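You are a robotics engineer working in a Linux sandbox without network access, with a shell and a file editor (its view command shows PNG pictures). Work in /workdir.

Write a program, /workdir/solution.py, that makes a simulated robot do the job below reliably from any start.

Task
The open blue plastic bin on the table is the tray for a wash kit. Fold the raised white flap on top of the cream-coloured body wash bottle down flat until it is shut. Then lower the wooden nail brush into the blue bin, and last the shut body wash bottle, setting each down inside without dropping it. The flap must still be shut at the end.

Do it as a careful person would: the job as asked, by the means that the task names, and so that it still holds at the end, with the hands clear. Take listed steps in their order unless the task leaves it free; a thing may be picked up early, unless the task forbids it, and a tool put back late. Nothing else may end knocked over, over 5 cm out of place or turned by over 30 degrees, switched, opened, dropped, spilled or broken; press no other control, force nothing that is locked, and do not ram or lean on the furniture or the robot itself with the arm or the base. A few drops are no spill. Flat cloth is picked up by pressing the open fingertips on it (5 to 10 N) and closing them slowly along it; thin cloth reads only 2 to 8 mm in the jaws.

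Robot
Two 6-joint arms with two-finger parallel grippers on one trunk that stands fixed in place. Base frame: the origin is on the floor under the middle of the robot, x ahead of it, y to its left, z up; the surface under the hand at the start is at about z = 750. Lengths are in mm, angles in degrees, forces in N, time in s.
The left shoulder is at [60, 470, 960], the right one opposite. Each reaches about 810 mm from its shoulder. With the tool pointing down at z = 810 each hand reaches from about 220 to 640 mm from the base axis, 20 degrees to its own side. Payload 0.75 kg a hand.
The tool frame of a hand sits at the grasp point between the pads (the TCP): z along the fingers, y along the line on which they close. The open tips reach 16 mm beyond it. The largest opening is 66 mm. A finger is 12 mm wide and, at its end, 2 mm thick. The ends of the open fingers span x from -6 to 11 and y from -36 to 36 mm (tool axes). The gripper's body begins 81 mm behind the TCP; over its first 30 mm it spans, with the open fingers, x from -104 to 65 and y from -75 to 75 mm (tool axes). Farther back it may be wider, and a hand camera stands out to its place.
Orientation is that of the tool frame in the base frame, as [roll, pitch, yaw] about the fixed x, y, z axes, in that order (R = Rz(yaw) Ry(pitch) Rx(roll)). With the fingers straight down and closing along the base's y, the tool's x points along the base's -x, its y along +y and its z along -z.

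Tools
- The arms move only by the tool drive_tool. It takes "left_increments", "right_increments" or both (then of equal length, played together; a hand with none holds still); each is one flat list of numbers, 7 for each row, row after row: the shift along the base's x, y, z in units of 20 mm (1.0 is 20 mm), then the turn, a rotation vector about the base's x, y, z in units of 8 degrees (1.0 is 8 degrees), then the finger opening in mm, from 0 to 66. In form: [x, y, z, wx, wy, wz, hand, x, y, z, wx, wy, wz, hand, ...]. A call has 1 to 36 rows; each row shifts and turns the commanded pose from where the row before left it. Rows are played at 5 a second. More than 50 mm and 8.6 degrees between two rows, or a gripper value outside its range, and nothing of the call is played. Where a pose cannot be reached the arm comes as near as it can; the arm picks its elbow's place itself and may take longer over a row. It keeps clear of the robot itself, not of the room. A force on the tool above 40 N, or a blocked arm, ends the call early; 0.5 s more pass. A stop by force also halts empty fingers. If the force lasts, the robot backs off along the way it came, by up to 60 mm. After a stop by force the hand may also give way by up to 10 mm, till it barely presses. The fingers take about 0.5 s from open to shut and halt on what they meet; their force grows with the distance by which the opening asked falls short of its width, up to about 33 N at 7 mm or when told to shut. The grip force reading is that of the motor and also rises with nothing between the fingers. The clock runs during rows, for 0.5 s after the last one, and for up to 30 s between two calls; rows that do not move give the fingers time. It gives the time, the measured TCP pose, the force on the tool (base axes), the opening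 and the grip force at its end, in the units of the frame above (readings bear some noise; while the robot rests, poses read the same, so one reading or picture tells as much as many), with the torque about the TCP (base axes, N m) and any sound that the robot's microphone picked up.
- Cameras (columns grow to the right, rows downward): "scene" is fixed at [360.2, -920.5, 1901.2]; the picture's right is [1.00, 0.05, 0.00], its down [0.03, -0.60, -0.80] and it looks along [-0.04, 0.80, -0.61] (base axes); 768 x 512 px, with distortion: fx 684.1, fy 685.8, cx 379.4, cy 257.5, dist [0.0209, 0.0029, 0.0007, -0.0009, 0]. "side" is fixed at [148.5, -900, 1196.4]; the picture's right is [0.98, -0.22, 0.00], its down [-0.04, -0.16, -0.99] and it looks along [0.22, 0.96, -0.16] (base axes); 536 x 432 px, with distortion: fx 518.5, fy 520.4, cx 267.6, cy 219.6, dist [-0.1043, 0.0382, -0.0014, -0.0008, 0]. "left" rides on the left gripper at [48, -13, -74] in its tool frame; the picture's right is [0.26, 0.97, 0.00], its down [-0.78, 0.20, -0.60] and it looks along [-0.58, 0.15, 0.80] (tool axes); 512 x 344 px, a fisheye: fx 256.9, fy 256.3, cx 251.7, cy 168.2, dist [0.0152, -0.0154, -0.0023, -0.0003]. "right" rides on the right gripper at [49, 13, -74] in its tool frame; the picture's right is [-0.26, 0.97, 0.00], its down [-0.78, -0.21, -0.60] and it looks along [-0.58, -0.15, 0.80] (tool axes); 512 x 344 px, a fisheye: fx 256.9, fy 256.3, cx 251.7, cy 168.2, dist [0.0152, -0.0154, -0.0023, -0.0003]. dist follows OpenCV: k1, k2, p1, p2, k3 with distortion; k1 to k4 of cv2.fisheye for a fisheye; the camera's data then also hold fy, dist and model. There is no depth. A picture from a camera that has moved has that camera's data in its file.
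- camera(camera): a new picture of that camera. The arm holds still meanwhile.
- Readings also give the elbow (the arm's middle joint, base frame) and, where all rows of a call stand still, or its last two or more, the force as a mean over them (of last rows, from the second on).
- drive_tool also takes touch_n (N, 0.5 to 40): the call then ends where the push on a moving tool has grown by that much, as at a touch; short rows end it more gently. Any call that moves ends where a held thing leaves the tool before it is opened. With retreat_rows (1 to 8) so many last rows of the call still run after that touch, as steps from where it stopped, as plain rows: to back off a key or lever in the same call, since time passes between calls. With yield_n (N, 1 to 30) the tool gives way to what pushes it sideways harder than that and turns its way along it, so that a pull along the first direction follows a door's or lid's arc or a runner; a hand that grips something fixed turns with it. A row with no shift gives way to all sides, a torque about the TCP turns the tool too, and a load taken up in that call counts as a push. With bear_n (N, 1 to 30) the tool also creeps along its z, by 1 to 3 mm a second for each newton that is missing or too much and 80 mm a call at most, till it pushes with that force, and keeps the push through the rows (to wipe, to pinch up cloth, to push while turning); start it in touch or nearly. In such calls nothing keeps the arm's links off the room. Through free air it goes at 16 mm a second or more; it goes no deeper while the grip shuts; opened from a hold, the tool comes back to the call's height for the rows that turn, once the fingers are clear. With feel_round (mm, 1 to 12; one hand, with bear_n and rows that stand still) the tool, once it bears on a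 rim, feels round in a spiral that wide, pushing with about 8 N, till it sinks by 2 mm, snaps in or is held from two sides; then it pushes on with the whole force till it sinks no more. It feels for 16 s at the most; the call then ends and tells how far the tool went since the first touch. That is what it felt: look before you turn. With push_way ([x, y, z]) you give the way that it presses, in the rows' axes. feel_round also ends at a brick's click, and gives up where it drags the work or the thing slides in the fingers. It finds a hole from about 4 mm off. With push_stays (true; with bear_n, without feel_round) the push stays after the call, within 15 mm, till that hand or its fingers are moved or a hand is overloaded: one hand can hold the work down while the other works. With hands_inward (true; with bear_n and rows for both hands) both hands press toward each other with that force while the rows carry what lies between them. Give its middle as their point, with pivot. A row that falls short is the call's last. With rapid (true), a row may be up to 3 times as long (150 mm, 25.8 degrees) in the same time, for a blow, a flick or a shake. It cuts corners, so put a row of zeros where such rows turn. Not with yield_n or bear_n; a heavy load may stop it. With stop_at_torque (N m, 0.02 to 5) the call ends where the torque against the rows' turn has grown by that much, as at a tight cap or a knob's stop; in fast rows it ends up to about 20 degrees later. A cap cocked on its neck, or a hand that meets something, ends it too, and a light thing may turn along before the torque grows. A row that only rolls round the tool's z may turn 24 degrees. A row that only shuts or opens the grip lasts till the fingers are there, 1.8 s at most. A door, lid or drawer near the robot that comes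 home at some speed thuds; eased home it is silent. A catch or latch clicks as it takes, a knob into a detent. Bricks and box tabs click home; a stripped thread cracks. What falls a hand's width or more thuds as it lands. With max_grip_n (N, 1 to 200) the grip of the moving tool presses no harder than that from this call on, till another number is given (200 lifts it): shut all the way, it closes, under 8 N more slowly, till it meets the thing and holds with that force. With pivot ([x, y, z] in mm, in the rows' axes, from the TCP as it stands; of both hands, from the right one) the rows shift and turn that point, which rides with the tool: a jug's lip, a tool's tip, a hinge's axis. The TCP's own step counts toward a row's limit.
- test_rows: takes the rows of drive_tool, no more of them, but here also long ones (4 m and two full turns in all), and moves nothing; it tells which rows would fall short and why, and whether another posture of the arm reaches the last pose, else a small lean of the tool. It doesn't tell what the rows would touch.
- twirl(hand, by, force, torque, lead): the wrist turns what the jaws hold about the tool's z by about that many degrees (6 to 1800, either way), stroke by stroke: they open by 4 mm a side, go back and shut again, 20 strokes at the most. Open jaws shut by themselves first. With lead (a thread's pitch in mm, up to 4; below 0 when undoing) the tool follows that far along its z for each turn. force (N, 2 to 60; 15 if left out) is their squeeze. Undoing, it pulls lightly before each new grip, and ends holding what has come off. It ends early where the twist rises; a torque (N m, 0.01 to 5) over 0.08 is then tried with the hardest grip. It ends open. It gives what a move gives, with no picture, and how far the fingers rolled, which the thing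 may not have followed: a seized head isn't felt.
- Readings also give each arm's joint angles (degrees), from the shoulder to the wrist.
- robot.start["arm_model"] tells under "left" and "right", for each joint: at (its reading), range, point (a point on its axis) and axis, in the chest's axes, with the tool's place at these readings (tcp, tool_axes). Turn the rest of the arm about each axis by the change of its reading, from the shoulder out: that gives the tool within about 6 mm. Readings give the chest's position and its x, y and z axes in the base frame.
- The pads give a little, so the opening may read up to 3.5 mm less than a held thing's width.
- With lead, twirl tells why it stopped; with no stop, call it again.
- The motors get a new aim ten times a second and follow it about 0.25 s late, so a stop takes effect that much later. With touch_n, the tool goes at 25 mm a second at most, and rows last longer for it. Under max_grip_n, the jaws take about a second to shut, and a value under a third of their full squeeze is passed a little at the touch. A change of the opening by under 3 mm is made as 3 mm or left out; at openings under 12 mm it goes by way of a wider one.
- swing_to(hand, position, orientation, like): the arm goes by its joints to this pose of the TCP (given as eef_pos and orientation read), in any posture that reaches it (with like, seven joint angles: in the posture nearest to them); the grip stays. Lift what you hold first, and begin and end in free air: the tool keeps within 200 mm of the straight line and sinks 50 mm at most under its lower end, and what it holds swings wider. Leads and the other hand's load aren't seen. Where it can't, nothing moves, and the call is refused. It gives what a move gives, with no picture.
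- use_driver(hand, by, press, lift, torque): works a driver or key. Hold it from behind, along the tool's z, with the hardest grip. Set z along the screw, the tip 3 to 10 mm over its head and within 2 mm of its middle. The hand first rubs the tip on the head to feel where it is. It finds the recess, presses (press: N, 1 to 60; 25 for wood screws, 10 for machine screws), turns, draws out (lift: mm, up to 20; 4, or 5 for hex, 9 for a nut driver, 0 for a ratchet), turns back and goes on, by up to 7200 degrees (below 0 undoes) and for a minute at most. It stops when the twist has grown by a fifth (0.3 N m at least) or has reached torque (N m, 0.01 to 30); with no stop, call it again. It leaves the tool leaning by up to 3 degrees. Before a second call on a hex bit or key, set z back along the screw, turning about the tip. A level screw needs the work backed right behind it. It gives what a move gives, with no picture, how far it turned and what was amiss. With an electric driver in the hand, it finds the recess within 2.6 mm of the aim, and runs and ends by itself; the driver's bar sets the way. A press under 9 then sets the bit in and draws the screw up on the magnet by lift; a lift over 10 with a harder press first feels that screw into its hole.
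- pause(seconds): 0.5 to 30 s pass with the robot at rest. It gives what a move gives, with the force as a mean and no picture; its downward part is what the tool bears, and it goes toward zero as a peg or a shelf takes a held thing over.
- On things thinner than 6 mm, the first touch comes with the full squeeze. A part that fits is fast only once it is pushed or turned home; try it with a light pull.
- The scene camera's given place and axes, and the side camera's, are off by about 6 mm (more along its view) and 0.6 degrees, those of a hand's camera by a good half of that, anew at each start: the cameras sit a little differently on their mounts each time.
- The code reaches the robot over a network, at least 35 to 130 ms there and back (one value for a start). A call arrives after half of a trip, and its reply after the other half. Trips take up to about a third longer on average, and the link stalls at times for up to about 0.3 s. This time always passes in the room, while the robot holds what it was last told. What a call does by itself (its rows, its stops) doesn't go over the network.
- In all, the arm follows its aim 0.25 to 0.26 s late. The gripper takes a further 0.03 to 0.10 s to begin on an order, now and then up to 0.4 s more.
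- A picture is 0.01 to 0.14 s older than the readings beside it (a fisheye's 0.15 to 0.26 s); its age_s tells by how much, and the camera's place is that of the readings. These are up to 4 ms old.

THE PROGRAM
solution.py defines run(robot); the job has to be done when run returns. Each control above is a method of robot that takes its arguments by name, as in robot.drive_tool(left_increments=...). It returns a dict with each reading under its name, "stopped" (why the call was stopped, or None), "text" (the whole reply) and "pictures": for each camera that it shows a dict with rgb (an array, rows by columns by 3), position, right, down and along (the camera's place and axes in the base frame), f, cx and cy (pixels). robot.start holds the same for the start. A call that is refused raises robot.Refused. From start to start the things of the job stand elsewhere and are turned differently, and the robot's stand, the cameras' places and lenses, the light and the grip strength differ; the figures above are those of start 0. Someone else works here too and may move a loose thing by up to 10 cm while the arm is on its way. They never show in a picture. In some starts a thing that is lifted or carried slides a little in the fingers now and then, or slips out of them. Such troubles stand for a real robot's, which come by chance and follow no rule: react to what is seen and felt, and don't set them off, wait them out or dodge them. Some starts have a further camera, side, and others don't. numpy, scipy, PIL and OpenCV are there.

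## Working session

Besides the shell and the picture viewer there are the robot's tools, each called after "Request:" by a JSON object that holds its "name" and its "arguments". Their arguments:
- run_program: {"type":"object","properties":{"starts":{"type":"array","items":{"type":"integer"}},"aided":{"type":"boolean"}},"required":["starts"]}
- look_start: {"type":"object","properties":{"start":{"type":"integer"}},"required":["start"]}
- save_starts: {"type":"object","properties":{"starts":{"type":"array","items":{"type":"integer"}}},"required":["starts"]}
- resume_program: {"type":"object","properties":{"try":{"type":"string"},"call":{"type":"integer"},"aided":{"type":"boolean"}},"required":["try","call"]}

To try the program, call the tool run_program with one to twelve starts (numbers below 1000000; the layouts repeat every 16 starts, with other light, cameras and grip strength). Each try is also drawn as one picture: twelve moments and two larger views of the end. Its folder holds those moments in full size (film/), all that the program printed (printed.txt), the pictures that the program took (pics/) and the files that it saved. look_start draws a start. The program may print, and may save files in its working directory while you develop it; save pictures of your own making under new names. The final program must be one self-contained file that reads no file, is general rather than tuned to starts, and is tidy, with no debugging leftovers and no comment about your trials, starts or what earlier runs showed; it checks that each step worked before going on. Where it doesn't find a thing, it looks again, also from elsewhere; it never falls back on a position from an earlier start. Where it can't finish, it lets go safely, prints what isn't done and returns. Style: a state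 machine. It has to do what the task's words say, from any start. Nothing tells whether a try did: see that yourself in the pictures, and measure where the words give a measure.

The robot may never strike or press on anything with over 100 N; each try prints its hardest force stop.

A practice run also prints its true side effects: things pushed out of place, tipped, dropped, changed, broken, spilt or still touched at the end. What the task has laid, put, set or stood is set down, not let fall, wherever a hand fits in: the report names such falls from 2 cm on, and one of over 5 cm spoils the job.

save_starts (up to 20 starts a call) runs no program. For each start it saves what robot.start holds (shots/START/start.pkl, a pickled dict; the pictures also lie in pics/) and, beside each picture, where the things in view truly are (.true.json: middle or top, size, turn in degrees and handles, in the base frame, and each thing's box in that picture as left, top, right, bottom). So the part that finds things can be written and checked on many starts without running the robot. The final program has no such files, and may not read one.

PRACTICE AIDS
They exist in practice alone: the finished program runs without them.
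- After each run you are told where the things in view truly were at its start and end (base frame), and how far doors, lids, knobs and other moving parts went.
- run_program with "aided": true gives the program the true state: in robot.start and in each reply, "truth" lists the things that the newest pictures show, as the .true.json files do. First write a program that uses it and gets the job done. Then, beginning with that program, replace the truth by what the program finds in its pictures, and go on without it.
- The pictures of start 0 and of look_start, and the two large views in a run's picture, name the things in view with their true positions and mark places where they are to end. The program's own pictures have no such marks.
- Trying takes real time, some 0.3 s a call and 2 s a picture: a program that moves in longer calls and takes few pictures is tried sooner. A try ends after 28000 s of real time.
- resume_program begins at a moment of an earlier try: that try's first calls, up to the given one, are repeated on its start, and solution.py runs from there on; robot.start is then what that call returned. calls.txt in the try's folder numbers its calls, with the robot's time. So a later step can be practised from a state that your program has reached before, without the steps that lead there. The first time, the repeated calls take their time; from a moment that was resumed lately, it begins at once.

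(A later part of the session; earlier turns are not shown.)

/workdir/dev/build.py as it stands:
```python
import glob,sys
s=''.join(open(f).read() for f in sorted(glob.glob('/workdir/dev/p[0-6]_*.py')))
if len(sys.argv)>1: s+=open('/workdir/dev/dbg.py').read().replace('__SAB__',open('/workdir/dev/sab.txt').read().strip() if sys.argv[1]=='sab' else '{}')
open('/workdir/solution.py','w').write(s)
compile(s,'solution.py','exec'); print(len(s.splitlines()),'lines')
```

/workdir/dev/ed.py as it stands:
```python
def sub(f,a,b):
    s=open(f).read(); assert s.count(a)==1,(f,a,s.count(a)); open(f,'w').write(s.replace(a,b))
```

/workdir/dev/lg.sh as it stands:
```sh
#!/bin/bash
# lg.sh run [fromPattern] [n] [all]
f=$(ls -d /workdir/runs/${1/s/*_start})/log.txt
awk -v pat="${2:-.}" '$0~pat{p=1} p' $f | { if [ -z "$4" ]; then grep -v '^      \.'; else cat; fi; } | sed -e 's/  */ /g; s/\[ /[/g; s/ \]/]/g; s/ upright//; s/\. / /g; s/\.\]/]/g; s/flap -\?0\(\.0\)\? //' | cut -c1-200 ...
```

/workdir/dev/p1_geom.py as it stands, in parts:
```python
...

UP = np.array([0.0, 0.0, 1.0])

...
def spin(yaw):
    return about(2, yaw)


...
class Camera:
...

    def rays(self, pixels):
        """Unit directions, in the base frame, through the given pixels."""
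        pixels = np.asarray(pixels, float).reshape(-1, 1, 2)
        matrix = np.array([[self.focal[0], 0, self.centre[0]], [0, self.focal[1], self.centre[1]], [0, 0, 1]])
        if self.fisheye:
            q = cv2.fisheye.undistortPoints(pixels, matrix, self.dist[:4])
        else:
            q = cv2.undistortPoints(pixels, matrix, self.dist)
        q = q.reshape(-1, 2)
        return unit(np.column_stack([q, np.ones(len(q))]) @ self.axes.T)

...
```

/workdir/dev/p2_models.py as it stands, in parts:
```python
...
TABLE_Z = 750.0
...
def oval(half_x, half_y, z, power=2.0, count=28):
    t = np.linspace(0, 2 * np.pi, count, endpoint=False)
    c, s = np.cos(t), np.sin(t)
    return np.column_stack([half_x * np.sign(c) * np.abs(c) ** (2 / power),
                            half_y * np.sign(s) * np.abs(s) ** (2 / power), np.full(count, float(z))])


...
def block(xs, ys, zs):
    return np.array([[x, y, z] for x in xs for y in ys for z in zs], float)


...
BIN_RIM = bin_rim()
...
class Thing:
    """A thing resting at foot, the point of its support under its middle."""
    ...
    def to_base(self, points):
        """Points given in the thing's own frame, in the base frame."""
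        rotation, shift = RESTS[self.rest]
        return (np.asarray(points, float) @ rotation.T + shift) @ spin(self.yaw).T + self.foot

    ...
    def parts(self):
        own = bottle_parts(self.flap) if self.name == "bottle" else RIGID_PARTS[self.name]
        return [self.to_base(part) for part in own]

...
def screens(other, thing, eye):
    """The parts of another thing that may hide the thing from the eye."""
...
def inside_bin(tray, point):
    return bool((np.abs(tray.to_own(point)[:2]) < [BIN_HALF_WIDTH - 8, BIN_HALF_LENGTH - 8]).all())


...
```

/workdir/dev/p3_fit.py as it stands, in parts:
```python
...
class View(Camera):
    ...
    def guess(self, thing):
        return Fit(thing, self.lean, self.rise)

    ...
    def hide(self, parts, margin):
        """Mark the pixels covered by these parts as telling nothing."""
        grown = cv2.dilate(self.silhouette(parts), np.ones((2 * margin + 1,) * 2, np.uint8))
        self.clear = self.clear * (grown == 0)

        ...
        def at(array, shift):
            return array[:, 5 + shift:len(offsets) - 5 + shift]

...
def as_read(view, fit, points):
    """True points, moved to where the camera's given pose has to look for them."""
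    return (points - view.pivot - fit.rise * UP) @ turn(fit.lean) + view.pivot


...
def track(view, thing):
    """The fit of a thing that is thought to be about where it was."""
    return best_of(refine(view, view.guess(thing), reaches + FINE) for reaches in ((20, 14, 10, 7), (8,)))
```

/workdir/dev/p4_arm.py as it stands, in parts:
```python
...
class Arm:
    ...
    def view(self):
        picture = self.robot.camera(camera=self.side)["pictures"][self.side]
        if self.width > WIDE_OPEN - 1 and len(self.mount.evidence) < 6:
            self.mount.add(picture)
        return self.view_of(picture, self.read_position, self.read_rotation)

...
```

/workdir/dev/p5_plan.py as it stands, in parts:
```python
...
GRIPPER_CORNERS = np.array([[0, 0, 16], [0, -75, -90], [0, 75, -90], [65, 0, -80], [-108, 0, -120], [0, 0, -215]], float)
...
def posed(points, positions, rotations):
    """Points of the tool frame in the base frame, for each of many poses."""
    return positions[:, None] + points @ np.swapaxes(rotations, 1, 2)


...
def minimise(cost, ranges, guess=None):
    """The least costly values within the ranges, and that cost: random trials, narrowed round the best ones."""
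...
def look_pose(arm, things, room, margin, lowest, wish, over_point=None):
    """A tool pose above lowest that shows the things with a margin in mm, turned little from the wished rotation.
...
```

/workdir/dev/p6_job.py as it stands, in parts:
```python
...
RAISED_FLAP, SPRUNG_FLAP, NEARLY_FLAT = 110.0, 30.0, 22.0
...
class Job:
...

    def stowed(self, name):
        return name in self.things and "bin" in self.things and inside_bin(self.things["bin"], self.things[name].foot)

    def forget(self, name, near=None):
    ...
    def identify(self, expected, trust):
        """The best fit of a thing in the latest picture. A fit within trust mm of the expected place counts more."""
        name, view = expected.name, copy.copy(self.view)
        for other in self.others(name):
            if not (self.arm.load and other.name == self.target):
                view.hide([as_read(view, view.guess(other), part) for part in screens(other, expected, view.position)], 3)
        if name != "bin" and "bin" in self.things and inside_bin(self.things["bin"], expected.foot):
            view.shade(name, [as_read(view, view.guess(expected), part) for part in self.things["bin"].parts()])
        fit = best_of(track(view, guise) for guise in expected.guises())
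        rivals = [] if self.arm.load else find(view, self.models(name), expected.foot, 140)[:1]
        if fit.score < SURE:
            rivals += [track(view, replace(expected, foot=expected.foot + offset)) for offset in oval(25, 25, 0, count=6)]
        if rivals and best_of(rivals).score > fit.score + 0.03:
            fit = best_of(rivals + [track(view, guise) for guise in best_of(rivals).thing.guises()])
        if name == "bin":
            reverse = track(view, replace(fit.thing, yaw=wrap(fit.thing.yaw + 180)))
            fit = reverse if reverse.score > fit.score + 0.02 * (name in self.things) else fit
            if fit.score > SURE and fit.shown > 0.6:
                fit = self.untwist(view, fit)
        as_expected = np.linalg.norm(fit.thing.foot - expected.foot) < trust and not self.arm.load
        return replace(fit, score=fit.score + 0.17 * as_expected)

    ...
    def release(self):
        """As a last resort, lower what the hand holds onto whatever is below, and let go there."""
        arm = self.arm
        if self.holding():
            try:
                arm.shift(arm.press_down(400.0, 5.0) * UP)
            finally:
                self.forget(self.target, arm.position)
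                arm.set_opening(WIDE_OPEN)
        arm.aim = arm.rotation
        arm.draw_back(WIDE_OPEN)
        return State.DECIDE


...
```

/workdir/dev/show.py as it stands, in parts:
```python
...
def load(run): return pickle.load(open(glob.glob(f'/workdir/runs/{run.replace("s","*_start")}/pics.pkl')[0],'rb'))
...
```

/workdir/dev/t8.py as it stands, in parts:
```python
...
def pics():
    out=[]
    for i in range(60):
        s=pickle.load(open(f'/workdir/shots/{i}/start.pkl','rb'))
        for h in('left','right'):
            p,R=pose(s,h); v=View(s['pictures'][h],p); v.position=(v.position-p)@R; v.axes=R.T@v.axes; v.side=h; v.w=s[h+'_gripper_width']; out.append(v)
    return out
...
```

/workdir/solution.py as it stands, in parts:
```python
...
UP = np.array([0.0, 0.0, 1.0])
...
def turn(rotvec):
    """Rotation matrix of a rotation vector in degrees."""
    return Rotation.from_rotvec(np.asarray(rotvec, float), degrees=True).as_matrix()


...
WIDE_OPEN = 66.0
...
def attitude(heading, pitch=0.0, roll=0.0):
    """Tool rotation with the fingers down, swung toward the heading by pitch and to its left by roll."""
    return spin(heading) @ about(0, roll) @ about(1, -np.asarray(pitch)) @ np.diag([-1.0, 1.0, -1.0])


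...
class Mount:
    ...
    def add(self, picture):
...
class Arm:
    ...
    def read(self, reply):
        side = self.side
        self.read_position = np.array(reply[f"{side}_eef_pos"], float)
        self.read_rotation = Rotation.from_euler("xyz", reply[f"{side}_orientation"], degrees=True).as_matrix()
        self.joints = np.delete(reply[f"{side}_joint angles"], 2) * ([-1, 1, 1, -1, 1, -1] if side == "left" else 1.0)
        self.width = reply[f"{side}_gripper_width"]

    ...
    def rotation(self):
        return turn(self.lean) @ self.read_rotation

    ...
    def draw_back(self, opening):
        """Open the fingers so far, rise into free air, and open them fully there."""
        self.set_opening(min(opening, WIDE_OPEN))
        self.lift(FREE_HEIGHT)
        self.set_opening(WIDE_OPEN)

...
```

```bash
cd /workdir/dev; python3 - <<'EOF'
import pickle
P=pickle.load(open('../runs/016_start55/pics.pkl','rb'))
for i in range(9,20):
    T=P[i]['truth']; print(i,P[i]['call'],T.get('travel jar',{}).get('centre'),T['nail brush']['centre'])
EOF
./lg.sh 016s58 'PICK brush' 60 | cut -c1-170
```

```text
9 46 [419.0, -150.0, 766.0] [508.0, 26.0, 767.0]
10 52 [419.0, -150.0, 766.0] [508.0, 26.0, 767.0]
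11 66 [403.0, -206.0, 766.0] [420.0, -107.0, 767.0]
12 68 [403.0, -206.0, 766.0] [420.0, -107.0, 767.0]
13 73 [403.0, -206.0, 766.0] [420.0, -107.0, 767.0]
14 78 [403.0, -206.0, 766.0] [420.0, -107.0, 767.0]
15 82 [403.0, -206.0, 766.0] [420.0, -107.0, 767.0]
16 84 [403.0, -206.0, 766.0] [420.0, -107.0, 767.0]
17 87 [403.0, -206.0, 766.0] [420.0, -107.0, 767.0]
18 107 [403.0, -206.0, 766.0] [321.0, -1.0, 767.0]
19 111 [403.0, -206.0, 766.0] [268.0, -5.0, 767.0]
PICK brush call 40 t 73
 transfer left bin [367.7 415.2 750] -44 [242 7.5 13.3 1] [4.9 -15.8 191.9 -1.6 -1.5] cost [0.6] [2.4]
 see#8 brush z1014 s0.92 sh1.00 [512.3 137.1 750] yaw 127 lean [0.8 -1.4 0.8] rise 1.2 err [0.3 0.1] -0.0
 see#9 brush z843 s0.81 sh1.00 [512.8 140.5 750] yaw 127 lean [1 -1.5 0.8] rise -0.2 err [0.8 3.5] 0.4
 !! moved nail brush [512.0, 137.0, 767.0] -> [572.0, 159.0, 767.0] yaw 127.0 132.0 tilt 0
 see#10 brush z781 s0.20 sh0.80 [537 162.7 750] yaw 51 lean [1.2 -1.3 0.8] rise -0.2 err [-35 3.7] -81.4
 ** SETBACK Setback('the brush does not show from close by')
RECOVER brush call 49 t 89
SEARCH brush call 50 t 94
 see#11 brush z1023 s0.75 sh1.00 [568.4 162.9 750] yaw 132 lean [1.2 -1.1 0.8] rise -0.2 err [-3.6 3.9] -0.4
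PICK brush call 52 t 96
 transfer left bin [367.7 415.2 750] -44 [86.7 -6.7 21.2 -0.8] [-1.6 -32.6 -0.5 -0.5 8.2] cost [1.9] [2.1]
 see#12 brush z1022 s1.05 sh1.00 [572.7 164.1 750] yaw 132 lean [1.3 -1 0.8] rise 0.4 err [0.7 5.1] -0.3
 see#13 brush z850 s1.03 sh1.00 [573.1 162.2 750] yaw 132 lean [1.3 -1.2 0.8] rise -2.1 err [1.1 3.2] -0.1
 see#14 brush z779 s0.96 sh0.79 [573.2 160.8 750] yaw 132 lean [1.1 -1.2 0.8] rise -2.5 err [1.2 1.8] 0.1
 SABOTAGE 150 [-40 -40 0]
 ** SETBACK Slipped('the thing has slipped out of the fingers')
RECOVER brush call 69 t 138
SEARCH brush call 70 t 140
 see#15 brush z1027 s0.49 sh1.00 on its side [602.6 230.3 750] yaw 37 lean [1.1 -1.4 0.8] rise -2.0 err [-0.4 5.3] -0.9
PICK brush call 73 t 148
 transfer left bin [367.7 415.2 750] -44 [-21.3 -3.6 15.3 8.9] [3.8 -32.6 1 0.1 7.1] cost [1.7] [2.4]
 see#16 brush z1012 s0.60 sh1.00 on its side [603.4 233 750] yaw -143 lean [1.5 -0.8 0.8] rise -2.1 err [0.4 8] -0.6
 see#17 brush z844 s0.52 sh1.00 on its side [600.5 232.7 750] yaw -142 lean [1.4 -0.9 0.8] rise -3.4 err [-2.5 7.7] -0.2
 see#18 brush z778 s0.51 sh0.85 on its side [600.1 231.6 750] yaw -142 lean [1.4 -1 0.8] rise -2.4 err [-2.9 6.6] -0.0
 !! moved nail brush [603.0, 225.0, 767.0] -> [601.0, 230.0, 769.0] yaw 38.0 38.0 tilt 97
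PLACE brush call 86 t 174
 see#19 bin z1021 s0.69 sh0.45 [365.1 419 750] yaw -44 lean [1.3 -1.6 0.8] rise -1.6 err [-2.9 1] 0.7
 plan left bin [2.2 -41.9 -2 -0.1 7.8] 2.3
SET_DOWN brush call 88 t 179
INSPECT None call 106 t 207
 see#20 bin z1051 s0.89 sh0.91 [364.1 415.6 750] yaw -45 lean [1.6 -0.5 0.8] rise -2.5 err [-3.9 -2.4] 0.1
 see#21 brush z1050 s0.65 sh1.00 on its side [328.3 380.3 754] yaw -47 lean [1.4 -0.2 0.8] rise -1.3 err [-9.7 -7.7] 0.4
PICK bottle call 108 t 210
 transfer left bin [364.1 415.6 750] -45 [100.3 0 0 0] [-14.2 39.9 264.6 0 0] cost [0] [0]
 see#22 bottle z1010 s0.91 sh1.00 [301.3 111.4 750] yaw 168 flap 11 lean [1.4 -2 0.8] rise 0.9 err [1.3 6.4] 3.3
 see#23 bottle z982 s0.74 sh1.00 [300.2 112.5 750] yaw 168 flap 9 lean [2.5 -1.4 0.8] rise 0.7 err [0.2 7.5] 3.3
 see#24 bottle z920 s0.62 sh1.00 [300.7 109.7 750] yaw 168 lean [2.8 -1.2 0.8] rise -1.0 err [0.7 4.7] 3.2
 SABOTAGE 25 None
PLACE bottle call 121 t 235
 see#25 bin z1124 s0.71 sh0.49 [357.6 422.3 750] yaw -45 lean [2.7 0.7 0.8] rise -4.0 err [-10.4 4.3] -0.4
 plan left bin [22.1 40.1 266.8 0 0] 0.0
SET_DOWN bottle call 123 t 238
 ** SETBACK Setback('the bottle does not come to rest where it should')
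 ** SETBACK Setback('the bottle does not come to rest where it should')
RECOVER bottle call 128 t 247
SET_DOWN bottle call 128 t 247
PICK bottle call 138 t 265
 transfer left bin [357.6 422.3 750] -45 [100.2 0 0 0] [15.6 40.1 267.4 0 0] cost [0] [0]
 see#26 bottle z1016 s0.88 sh1.00 [297.9 122.6 750] yaw 168 flap 6 lean [1.9 -1.3 0.8] rise -1.6 err [-0.1 8.6] 1.5
 see#27 bottle z985 s0.73 sh1.00 [297.4 122.6 750] yaw 168 flap 7 lean [2.7 -1.1 0.8] rise -0.3 err [-0.6 8.6] 1.9
 see#28 bottle z919 s0.63 sh1.00 [298.9 118.5 750] yaw 168 lean [3 -1 0.8] rise -0.3 err [0.9 4.5] 2.4
PLACE bottle call 150 t 284
 see#29 bin z1116 s0.74 sh0.61 [357.4 421.9 750] yaw -45 lean [2.8 0.9 0.8] rise -4.3 err [-10.6 3.9] -0.3
 plan left bin [21.3 40 266.3 0 0] 0.0
SET_DOWN bottle call 152 t 288
INSPECT None call 168 t 310
 see#30 bin z1036 s0.75 sh0.81 [363.7 413.3 750] yaw -44 lean [1.2 0.8 0.8] rise 1.7 err [-4.3 -4.7] 0.5
 see#31 bottle z1042 s0.74 sh1.00 [390.4 429.7 754] yaw -143 lean [2.5 1.1 0.8] rise -3.9 err [-9.6 -0.3] -2.0
END 316.6 171 real 444
```

```bash
cd /workdir/dev; python3 - <<'EOF'
from ed import sub
sub('p6_job.py','''        arm.aim = arm.rotation
        arm.draw_back(WIDE_OPEN)
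''','''        arm.aim = turn(np.degrees(np.cross(UP, arm.rotation[:, 2]))) @ arm.rotation  # fingers about straight down
        arm.draw_back(WIDE_OPEN)
''')
EOF
python3 build.py; cd ..; awk 'length>120{print FILENAME":"FNR": "length}' dev/p[1-6]*.py; python3 -m pyflakes solution.py 2>&1 | head; python3 - <<'EOF'
import re,ast
s=open('/workdir/solution.py').read(); t=ast.parse(s)
names=set()
for n in ast.walk(t):
    if isinstance(n,(ast.FunctionDef,ast.ClassDef)): names.add(n.name)
    if isinstance(n,ast.Name) and isinstance(n.ctx,ast.Store): names.add(n.id)
    if isinstance(n,ast.Attribute) and isinstance(n.ctx,ast.Store): names.add(n.attr)
print([n for n in sorted(names) if len(re.findall(r'\b'+n+r'\b',s))<2])
import numpy as np
exec(s)
R=attitude(30,40,20); A=turn(np.degrees(np.cross(UP,R[:,2])))@R; print(R[:,2],A[:,2])
EOF
```

```text
1637 lines
dev/p3_fit.py:139: 122
dev/p3_fit.py:265: 121
dev/p5_plan.py:26: 121
dev/p5_plan.py:28: 126
dev/p5_plan.py:64: 122
dev/p5_plan.py:80: 125
dev/p5_plan.py:142: 128
dev/p5_plan.py:160: 121
dev/p6_job.py:84: 128
dev/p6_job.py:137: 122
dev/p6_job.py:143: 122
dev/p6_job.py:171: 123
dev/p6_job.py:277: 129
python3.13: No module named pyflakes
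['on_level']
[ 0.42566908  0.54829474 -0.71984631] [ 0.04477676  0.05767593 -0.9973307 ]
```

```bash
cd /workdir/dev; grep -n "on_level\|\.rays(" *.py | grep -v '^old' | cut -c1-120; for a in p3_fit.py:139 p3_fit.py:265 p5_plan.py:26 p5_plan.py:28 p5_plan.py:64 p5_plan.py:80 p5_plan.py:142 p5_plan.py:160 p6_job.py:84 p6_job.py:137 p6_job.py:143 p6_job.py:171 p6_job.py:277; do sed -n "${a#*:}p" ${a%:*}; done
```

```text
p1_geom.py:89:    def on_level(self, pixels, z):
p1_geom.py:91:        rays = self.rays(pixels)
        evidence *= (0.1 + 0.9 * inside) * (1 - (0.4 + 0.5 * inner_edge) * outside) * (at(clear, -3) * at(clear, 3) > 0.9)
                for extra in range(0, 360 if flap or thing.name == "bin" else 180, 45 if thing.name == "bottle" else 30):
GRIPPER_CORNERS = np.array([[0, 0, 16], [0, -75, -90], [0, 75, -90], [65, 0, -80], [-108, 0, -120], [0, 0, -215]], float)
                           for z, half_x, half_y in ((16, 7, 36), (-4, 13, 44), (-24, 20, 52), (-45, 27, 60), (-60, 31, 61))])
        corners = [block((-150, 250), (-570, 570), (0,))] + [part for thing in things + visited for part in thing.parts()]
        return (posed(GRIPPER_CORNERS, positions, rotations)[..., :2] @ self.bounds[:, :2].T + self.bounds[:, 2]).max((1, 2))
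    clouds = [thing.to_base(BIN_RIM[[0, 27, 56, 83] * 4 + [14, 42, 70], 0]) if thing.name == "bin" else np.vstack(thing.parts())
    values, least = minimise(cost, [(-60, 60), (-60, 60), (-180, 180), (-300, 300), (-300, 300), (lowest, lowest + 200)])
        model = self.things.get(name) or self.lost.get(name) or Thing(name, TABLE_Z * UP, flap=RAISED_FLAP * (name == "bottle"))
                view.hide([as_read(view, view.guess(other), part) for part in screens(other, expected, view.position)], 3)
            rivals += [track(view, replace(expected, foot=expected.foot + offset)) for offset in oval(25, 25, 0, count=6)]
            pose = look_pose(self.arm, [thing, *also], room, margin + 20 * attempt, lowest, spin(swing) @ wish, over_point)
        if name != "bin" and name in self.lost and "bin" in self.things and inside_bin(self.things["bin"], self.lost[name].foot):
```

```bash
cd /workdir/dev; python3 - <<'EOF'
from ed import sub
s=open('p1_geom.py').read(); i=s.index('\n    def rays(self'); open('p1_geom.py','w').write(s[:i])
sub('p3_fit.py','''        evidence *= (0.1 + 0.9 * inside) * (1 - (0.4 + 0.5 * inner_edge) * outside) * (at(clear, -3) * at(clear, 3) > 0.9)
''','''        evidence *= (0.1 + 0.9 * inside) * (1 - (0.4 + 0.5 * inner_edge) * outside)
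        evidence *= at(clear, -3) * at(clear, 3) > 0.9
''')
sub('p3_fit.py','''                for extra in range(0, 360 if flap or thing.name == "bin" else 180, 45 if thing.name == "bottle" else 30):
''','''                for extra in range(0, 360, 30) if thing.name == "bin" else range(0, 360 if flap else 180, 45):
''')
sub('p5_plan.py','''GRIPPER_CORNERS = np.array([[0, 0, 16], [0, -75, -90], [0, 75, -90], [65, 0, -80], [-108, 0, -120], [0, 0, -215]], float)
FINGER_POINTS = np.vstack([block((-half_x, half_x), (-half_y, half_y), (z,))
                           for z, half_x, half_y in ((16, 7, 36), (-4, 13, 44), (-24, 20, 52), (-45, 27, 60), (-60, 31, 61))])
''','''GRIPPER_CORNERS = np.array([[0.0, 0, 16], [0, -75, -90], [0, 75, -90], [65, 0, -80], [-108, 0, -120], [0, 0, -215]])
FINGER_POINTS = np.vstack([block((-half_x, half_x), (-half_y, half_y), (z,)) for z, half_x, half_y
                           in ((16, 7, 36), (-4, 13, 44), (-24, 20, 52), (-45, 27, 60), (-60, 31, 61))])
''')
sub('p5_plan.py','''        corners = [block((-150, 250), (-570, 570), (0,))] + [part for thing in things + visited for part in thing.parts()]
''','''        corners = [part for thing in things + visited for part in thing.parts()]
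        corners.append(block((-150, 250), (-570, 570), (0,)))
''')
sub('p5_plan.py','''        return (posed(GRIPPER_CORNERS, positions, rotations)[..., :2] @ self.bounds[:, :2].T + self.bounds[:, 2]).max((1, 2))
''','''        corners = posed(GRIPPER_CORNERS, positions, rotations)[..., :2]
        return (corners @ self.bounds[:, :2].T + self.bounds[:, 2]).max((1, 2))
''')
sub('p5_plan.py','''    clouds = [thing.to_base(BIN_RIM[[0, 27, 56, 83] * 4 + [14, 42, 70], 0]) if thing.name == "bin" else np.vstack(thing.parts())
              for thing in things]
''','''    rim = BIN_RIM[[0, 27, 56, 83] * 4 + [14, 42, 70], 0]  # its corners, which count most, and the walls' middles
    clouds = [thing.to_base(rim) if thing.name == "bin" else np.vstack(thing.parts()) for thing in things]
''')
sub('p5_plan.py','''    values, least = minimise(cost, [(-60, 60), (-60, 60), (-180, 180), (-300, 300), (-300, 300), (lowest, lowest + 200)])
''','''    ranges = [(-60, 60), (-60, 60), (-180, 180), (-300, 300), (-300, 300), (lowest, lowest + 200)]
    values, least = minimise(cost, ranges)
''')
sub('p6_job.py','''        model = self.things.get(name) or self.lost.get(name) or Thing(name, TABLE_Z * UP, flap=RAISED_FLAP * (name == "bottle"))
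''','''        unseen = Thing(name, TABLE_Z * UP, flap=RAISED_FLAP * (name == "bottle"))
        model = self.things.get(name) or self.lost.get(name) or unseen
''')
sub('p6_job.py','''                view.hide([as_read(view, view.guess(other), part) for part in screens(other, expected, view.position)], 3)
''','''                parts = screens(other, expected, view.position)
                view.hide([as_read(view, view.guess(other), part) for part in parts], 3)
''')
sub('p6_job.py','''            rivals += [track(view, replace(expected, foot=expected.foot + offset)) for offset in oval(25, 25, 0, count=6)]
''','''            rivals += [track(view, replace(expected, foot=foot)) for foot in expected.foot + oval(25, 25, 0, count=6)]
''')
sub('p6_job.py','''            pose = look_pose(self.arm, [thing, *also], room, margin + 20 * attempt, lowest, spin(swing) @ wish, over_point)
''','''            turned = spin(swing) @ wish
            pose = look_pose(self.arm, [thing, *also], room, margin + 20 * attempt, lowest, turned, over_point)
''')
sub('p6_job.py','''        if name != "bin" and name in self.lost and "bin" in self.things and inside_bin(self.things["bin"], self.lost[name].foot):
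''','''        if name != "bin" and self.in_bin(self.lost.get(name)):
''')
sub('p6_job.py','''    def stowed(self, name):
        return name in self.things and "bin" in self.things and inside_bin(self.things["bin"], self.things[name].foot)
''','''    def in_bin(self, thing):
        return bool(thing) and "bin" in self.things and inside_bin(self.things["bin"], thing.foot)

    def stowed(self, name):
        return self.in_bin(self.things.get(name))
''')
sub('p6_job.py','''        if name != "bin" and "bin" in self.things and inside_bin(self.things["bin"], expected.foot):
''','''        if name != "bin" and self.in_bin(expected):
''')
s=open('p1_geom.py').read()
doc='''"""Pack a wash kit: shut the bottle's flap, then set the nail brush and the bottle into the blue bin.

The things are found by fitting their shapes to the cameras' pictures. The class Job, at the end, is the state
machine that does the steps and checks each of them. Lengths are in mm and angles in degrees, in the base frame.
"""
'''
open('p1_geom.py','w').write(doc+s.replace('UP = np.array([0.0, 0.0, 1.0])','''# ---------------------------------------------------------------- geometry and cameras

UP = np.array([0.0, 0.0, 1.0])'''))
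EOF
tail -5 p1_geom.py; python3 build.py dbg; awk 'length>120{print FILENAME":"FNR": "length}' p[1-6]*.py
```

```text
            s = np.minimum(x * x + y * y, 1.5)
            g = 1 + s * (k[0] + s * (k[1] + s * k[4]))
            q = np.stack([x * g + 2 * k[2] * x * y + k[3] * (s + 2 * x * x),
                          y * g + 2 * k[3] * x * y + k[2] * (s + 2 * y * y)], -1)
        return np.clip(q * self.focal + self.centre, -4000, 4000)
1712 lines
```

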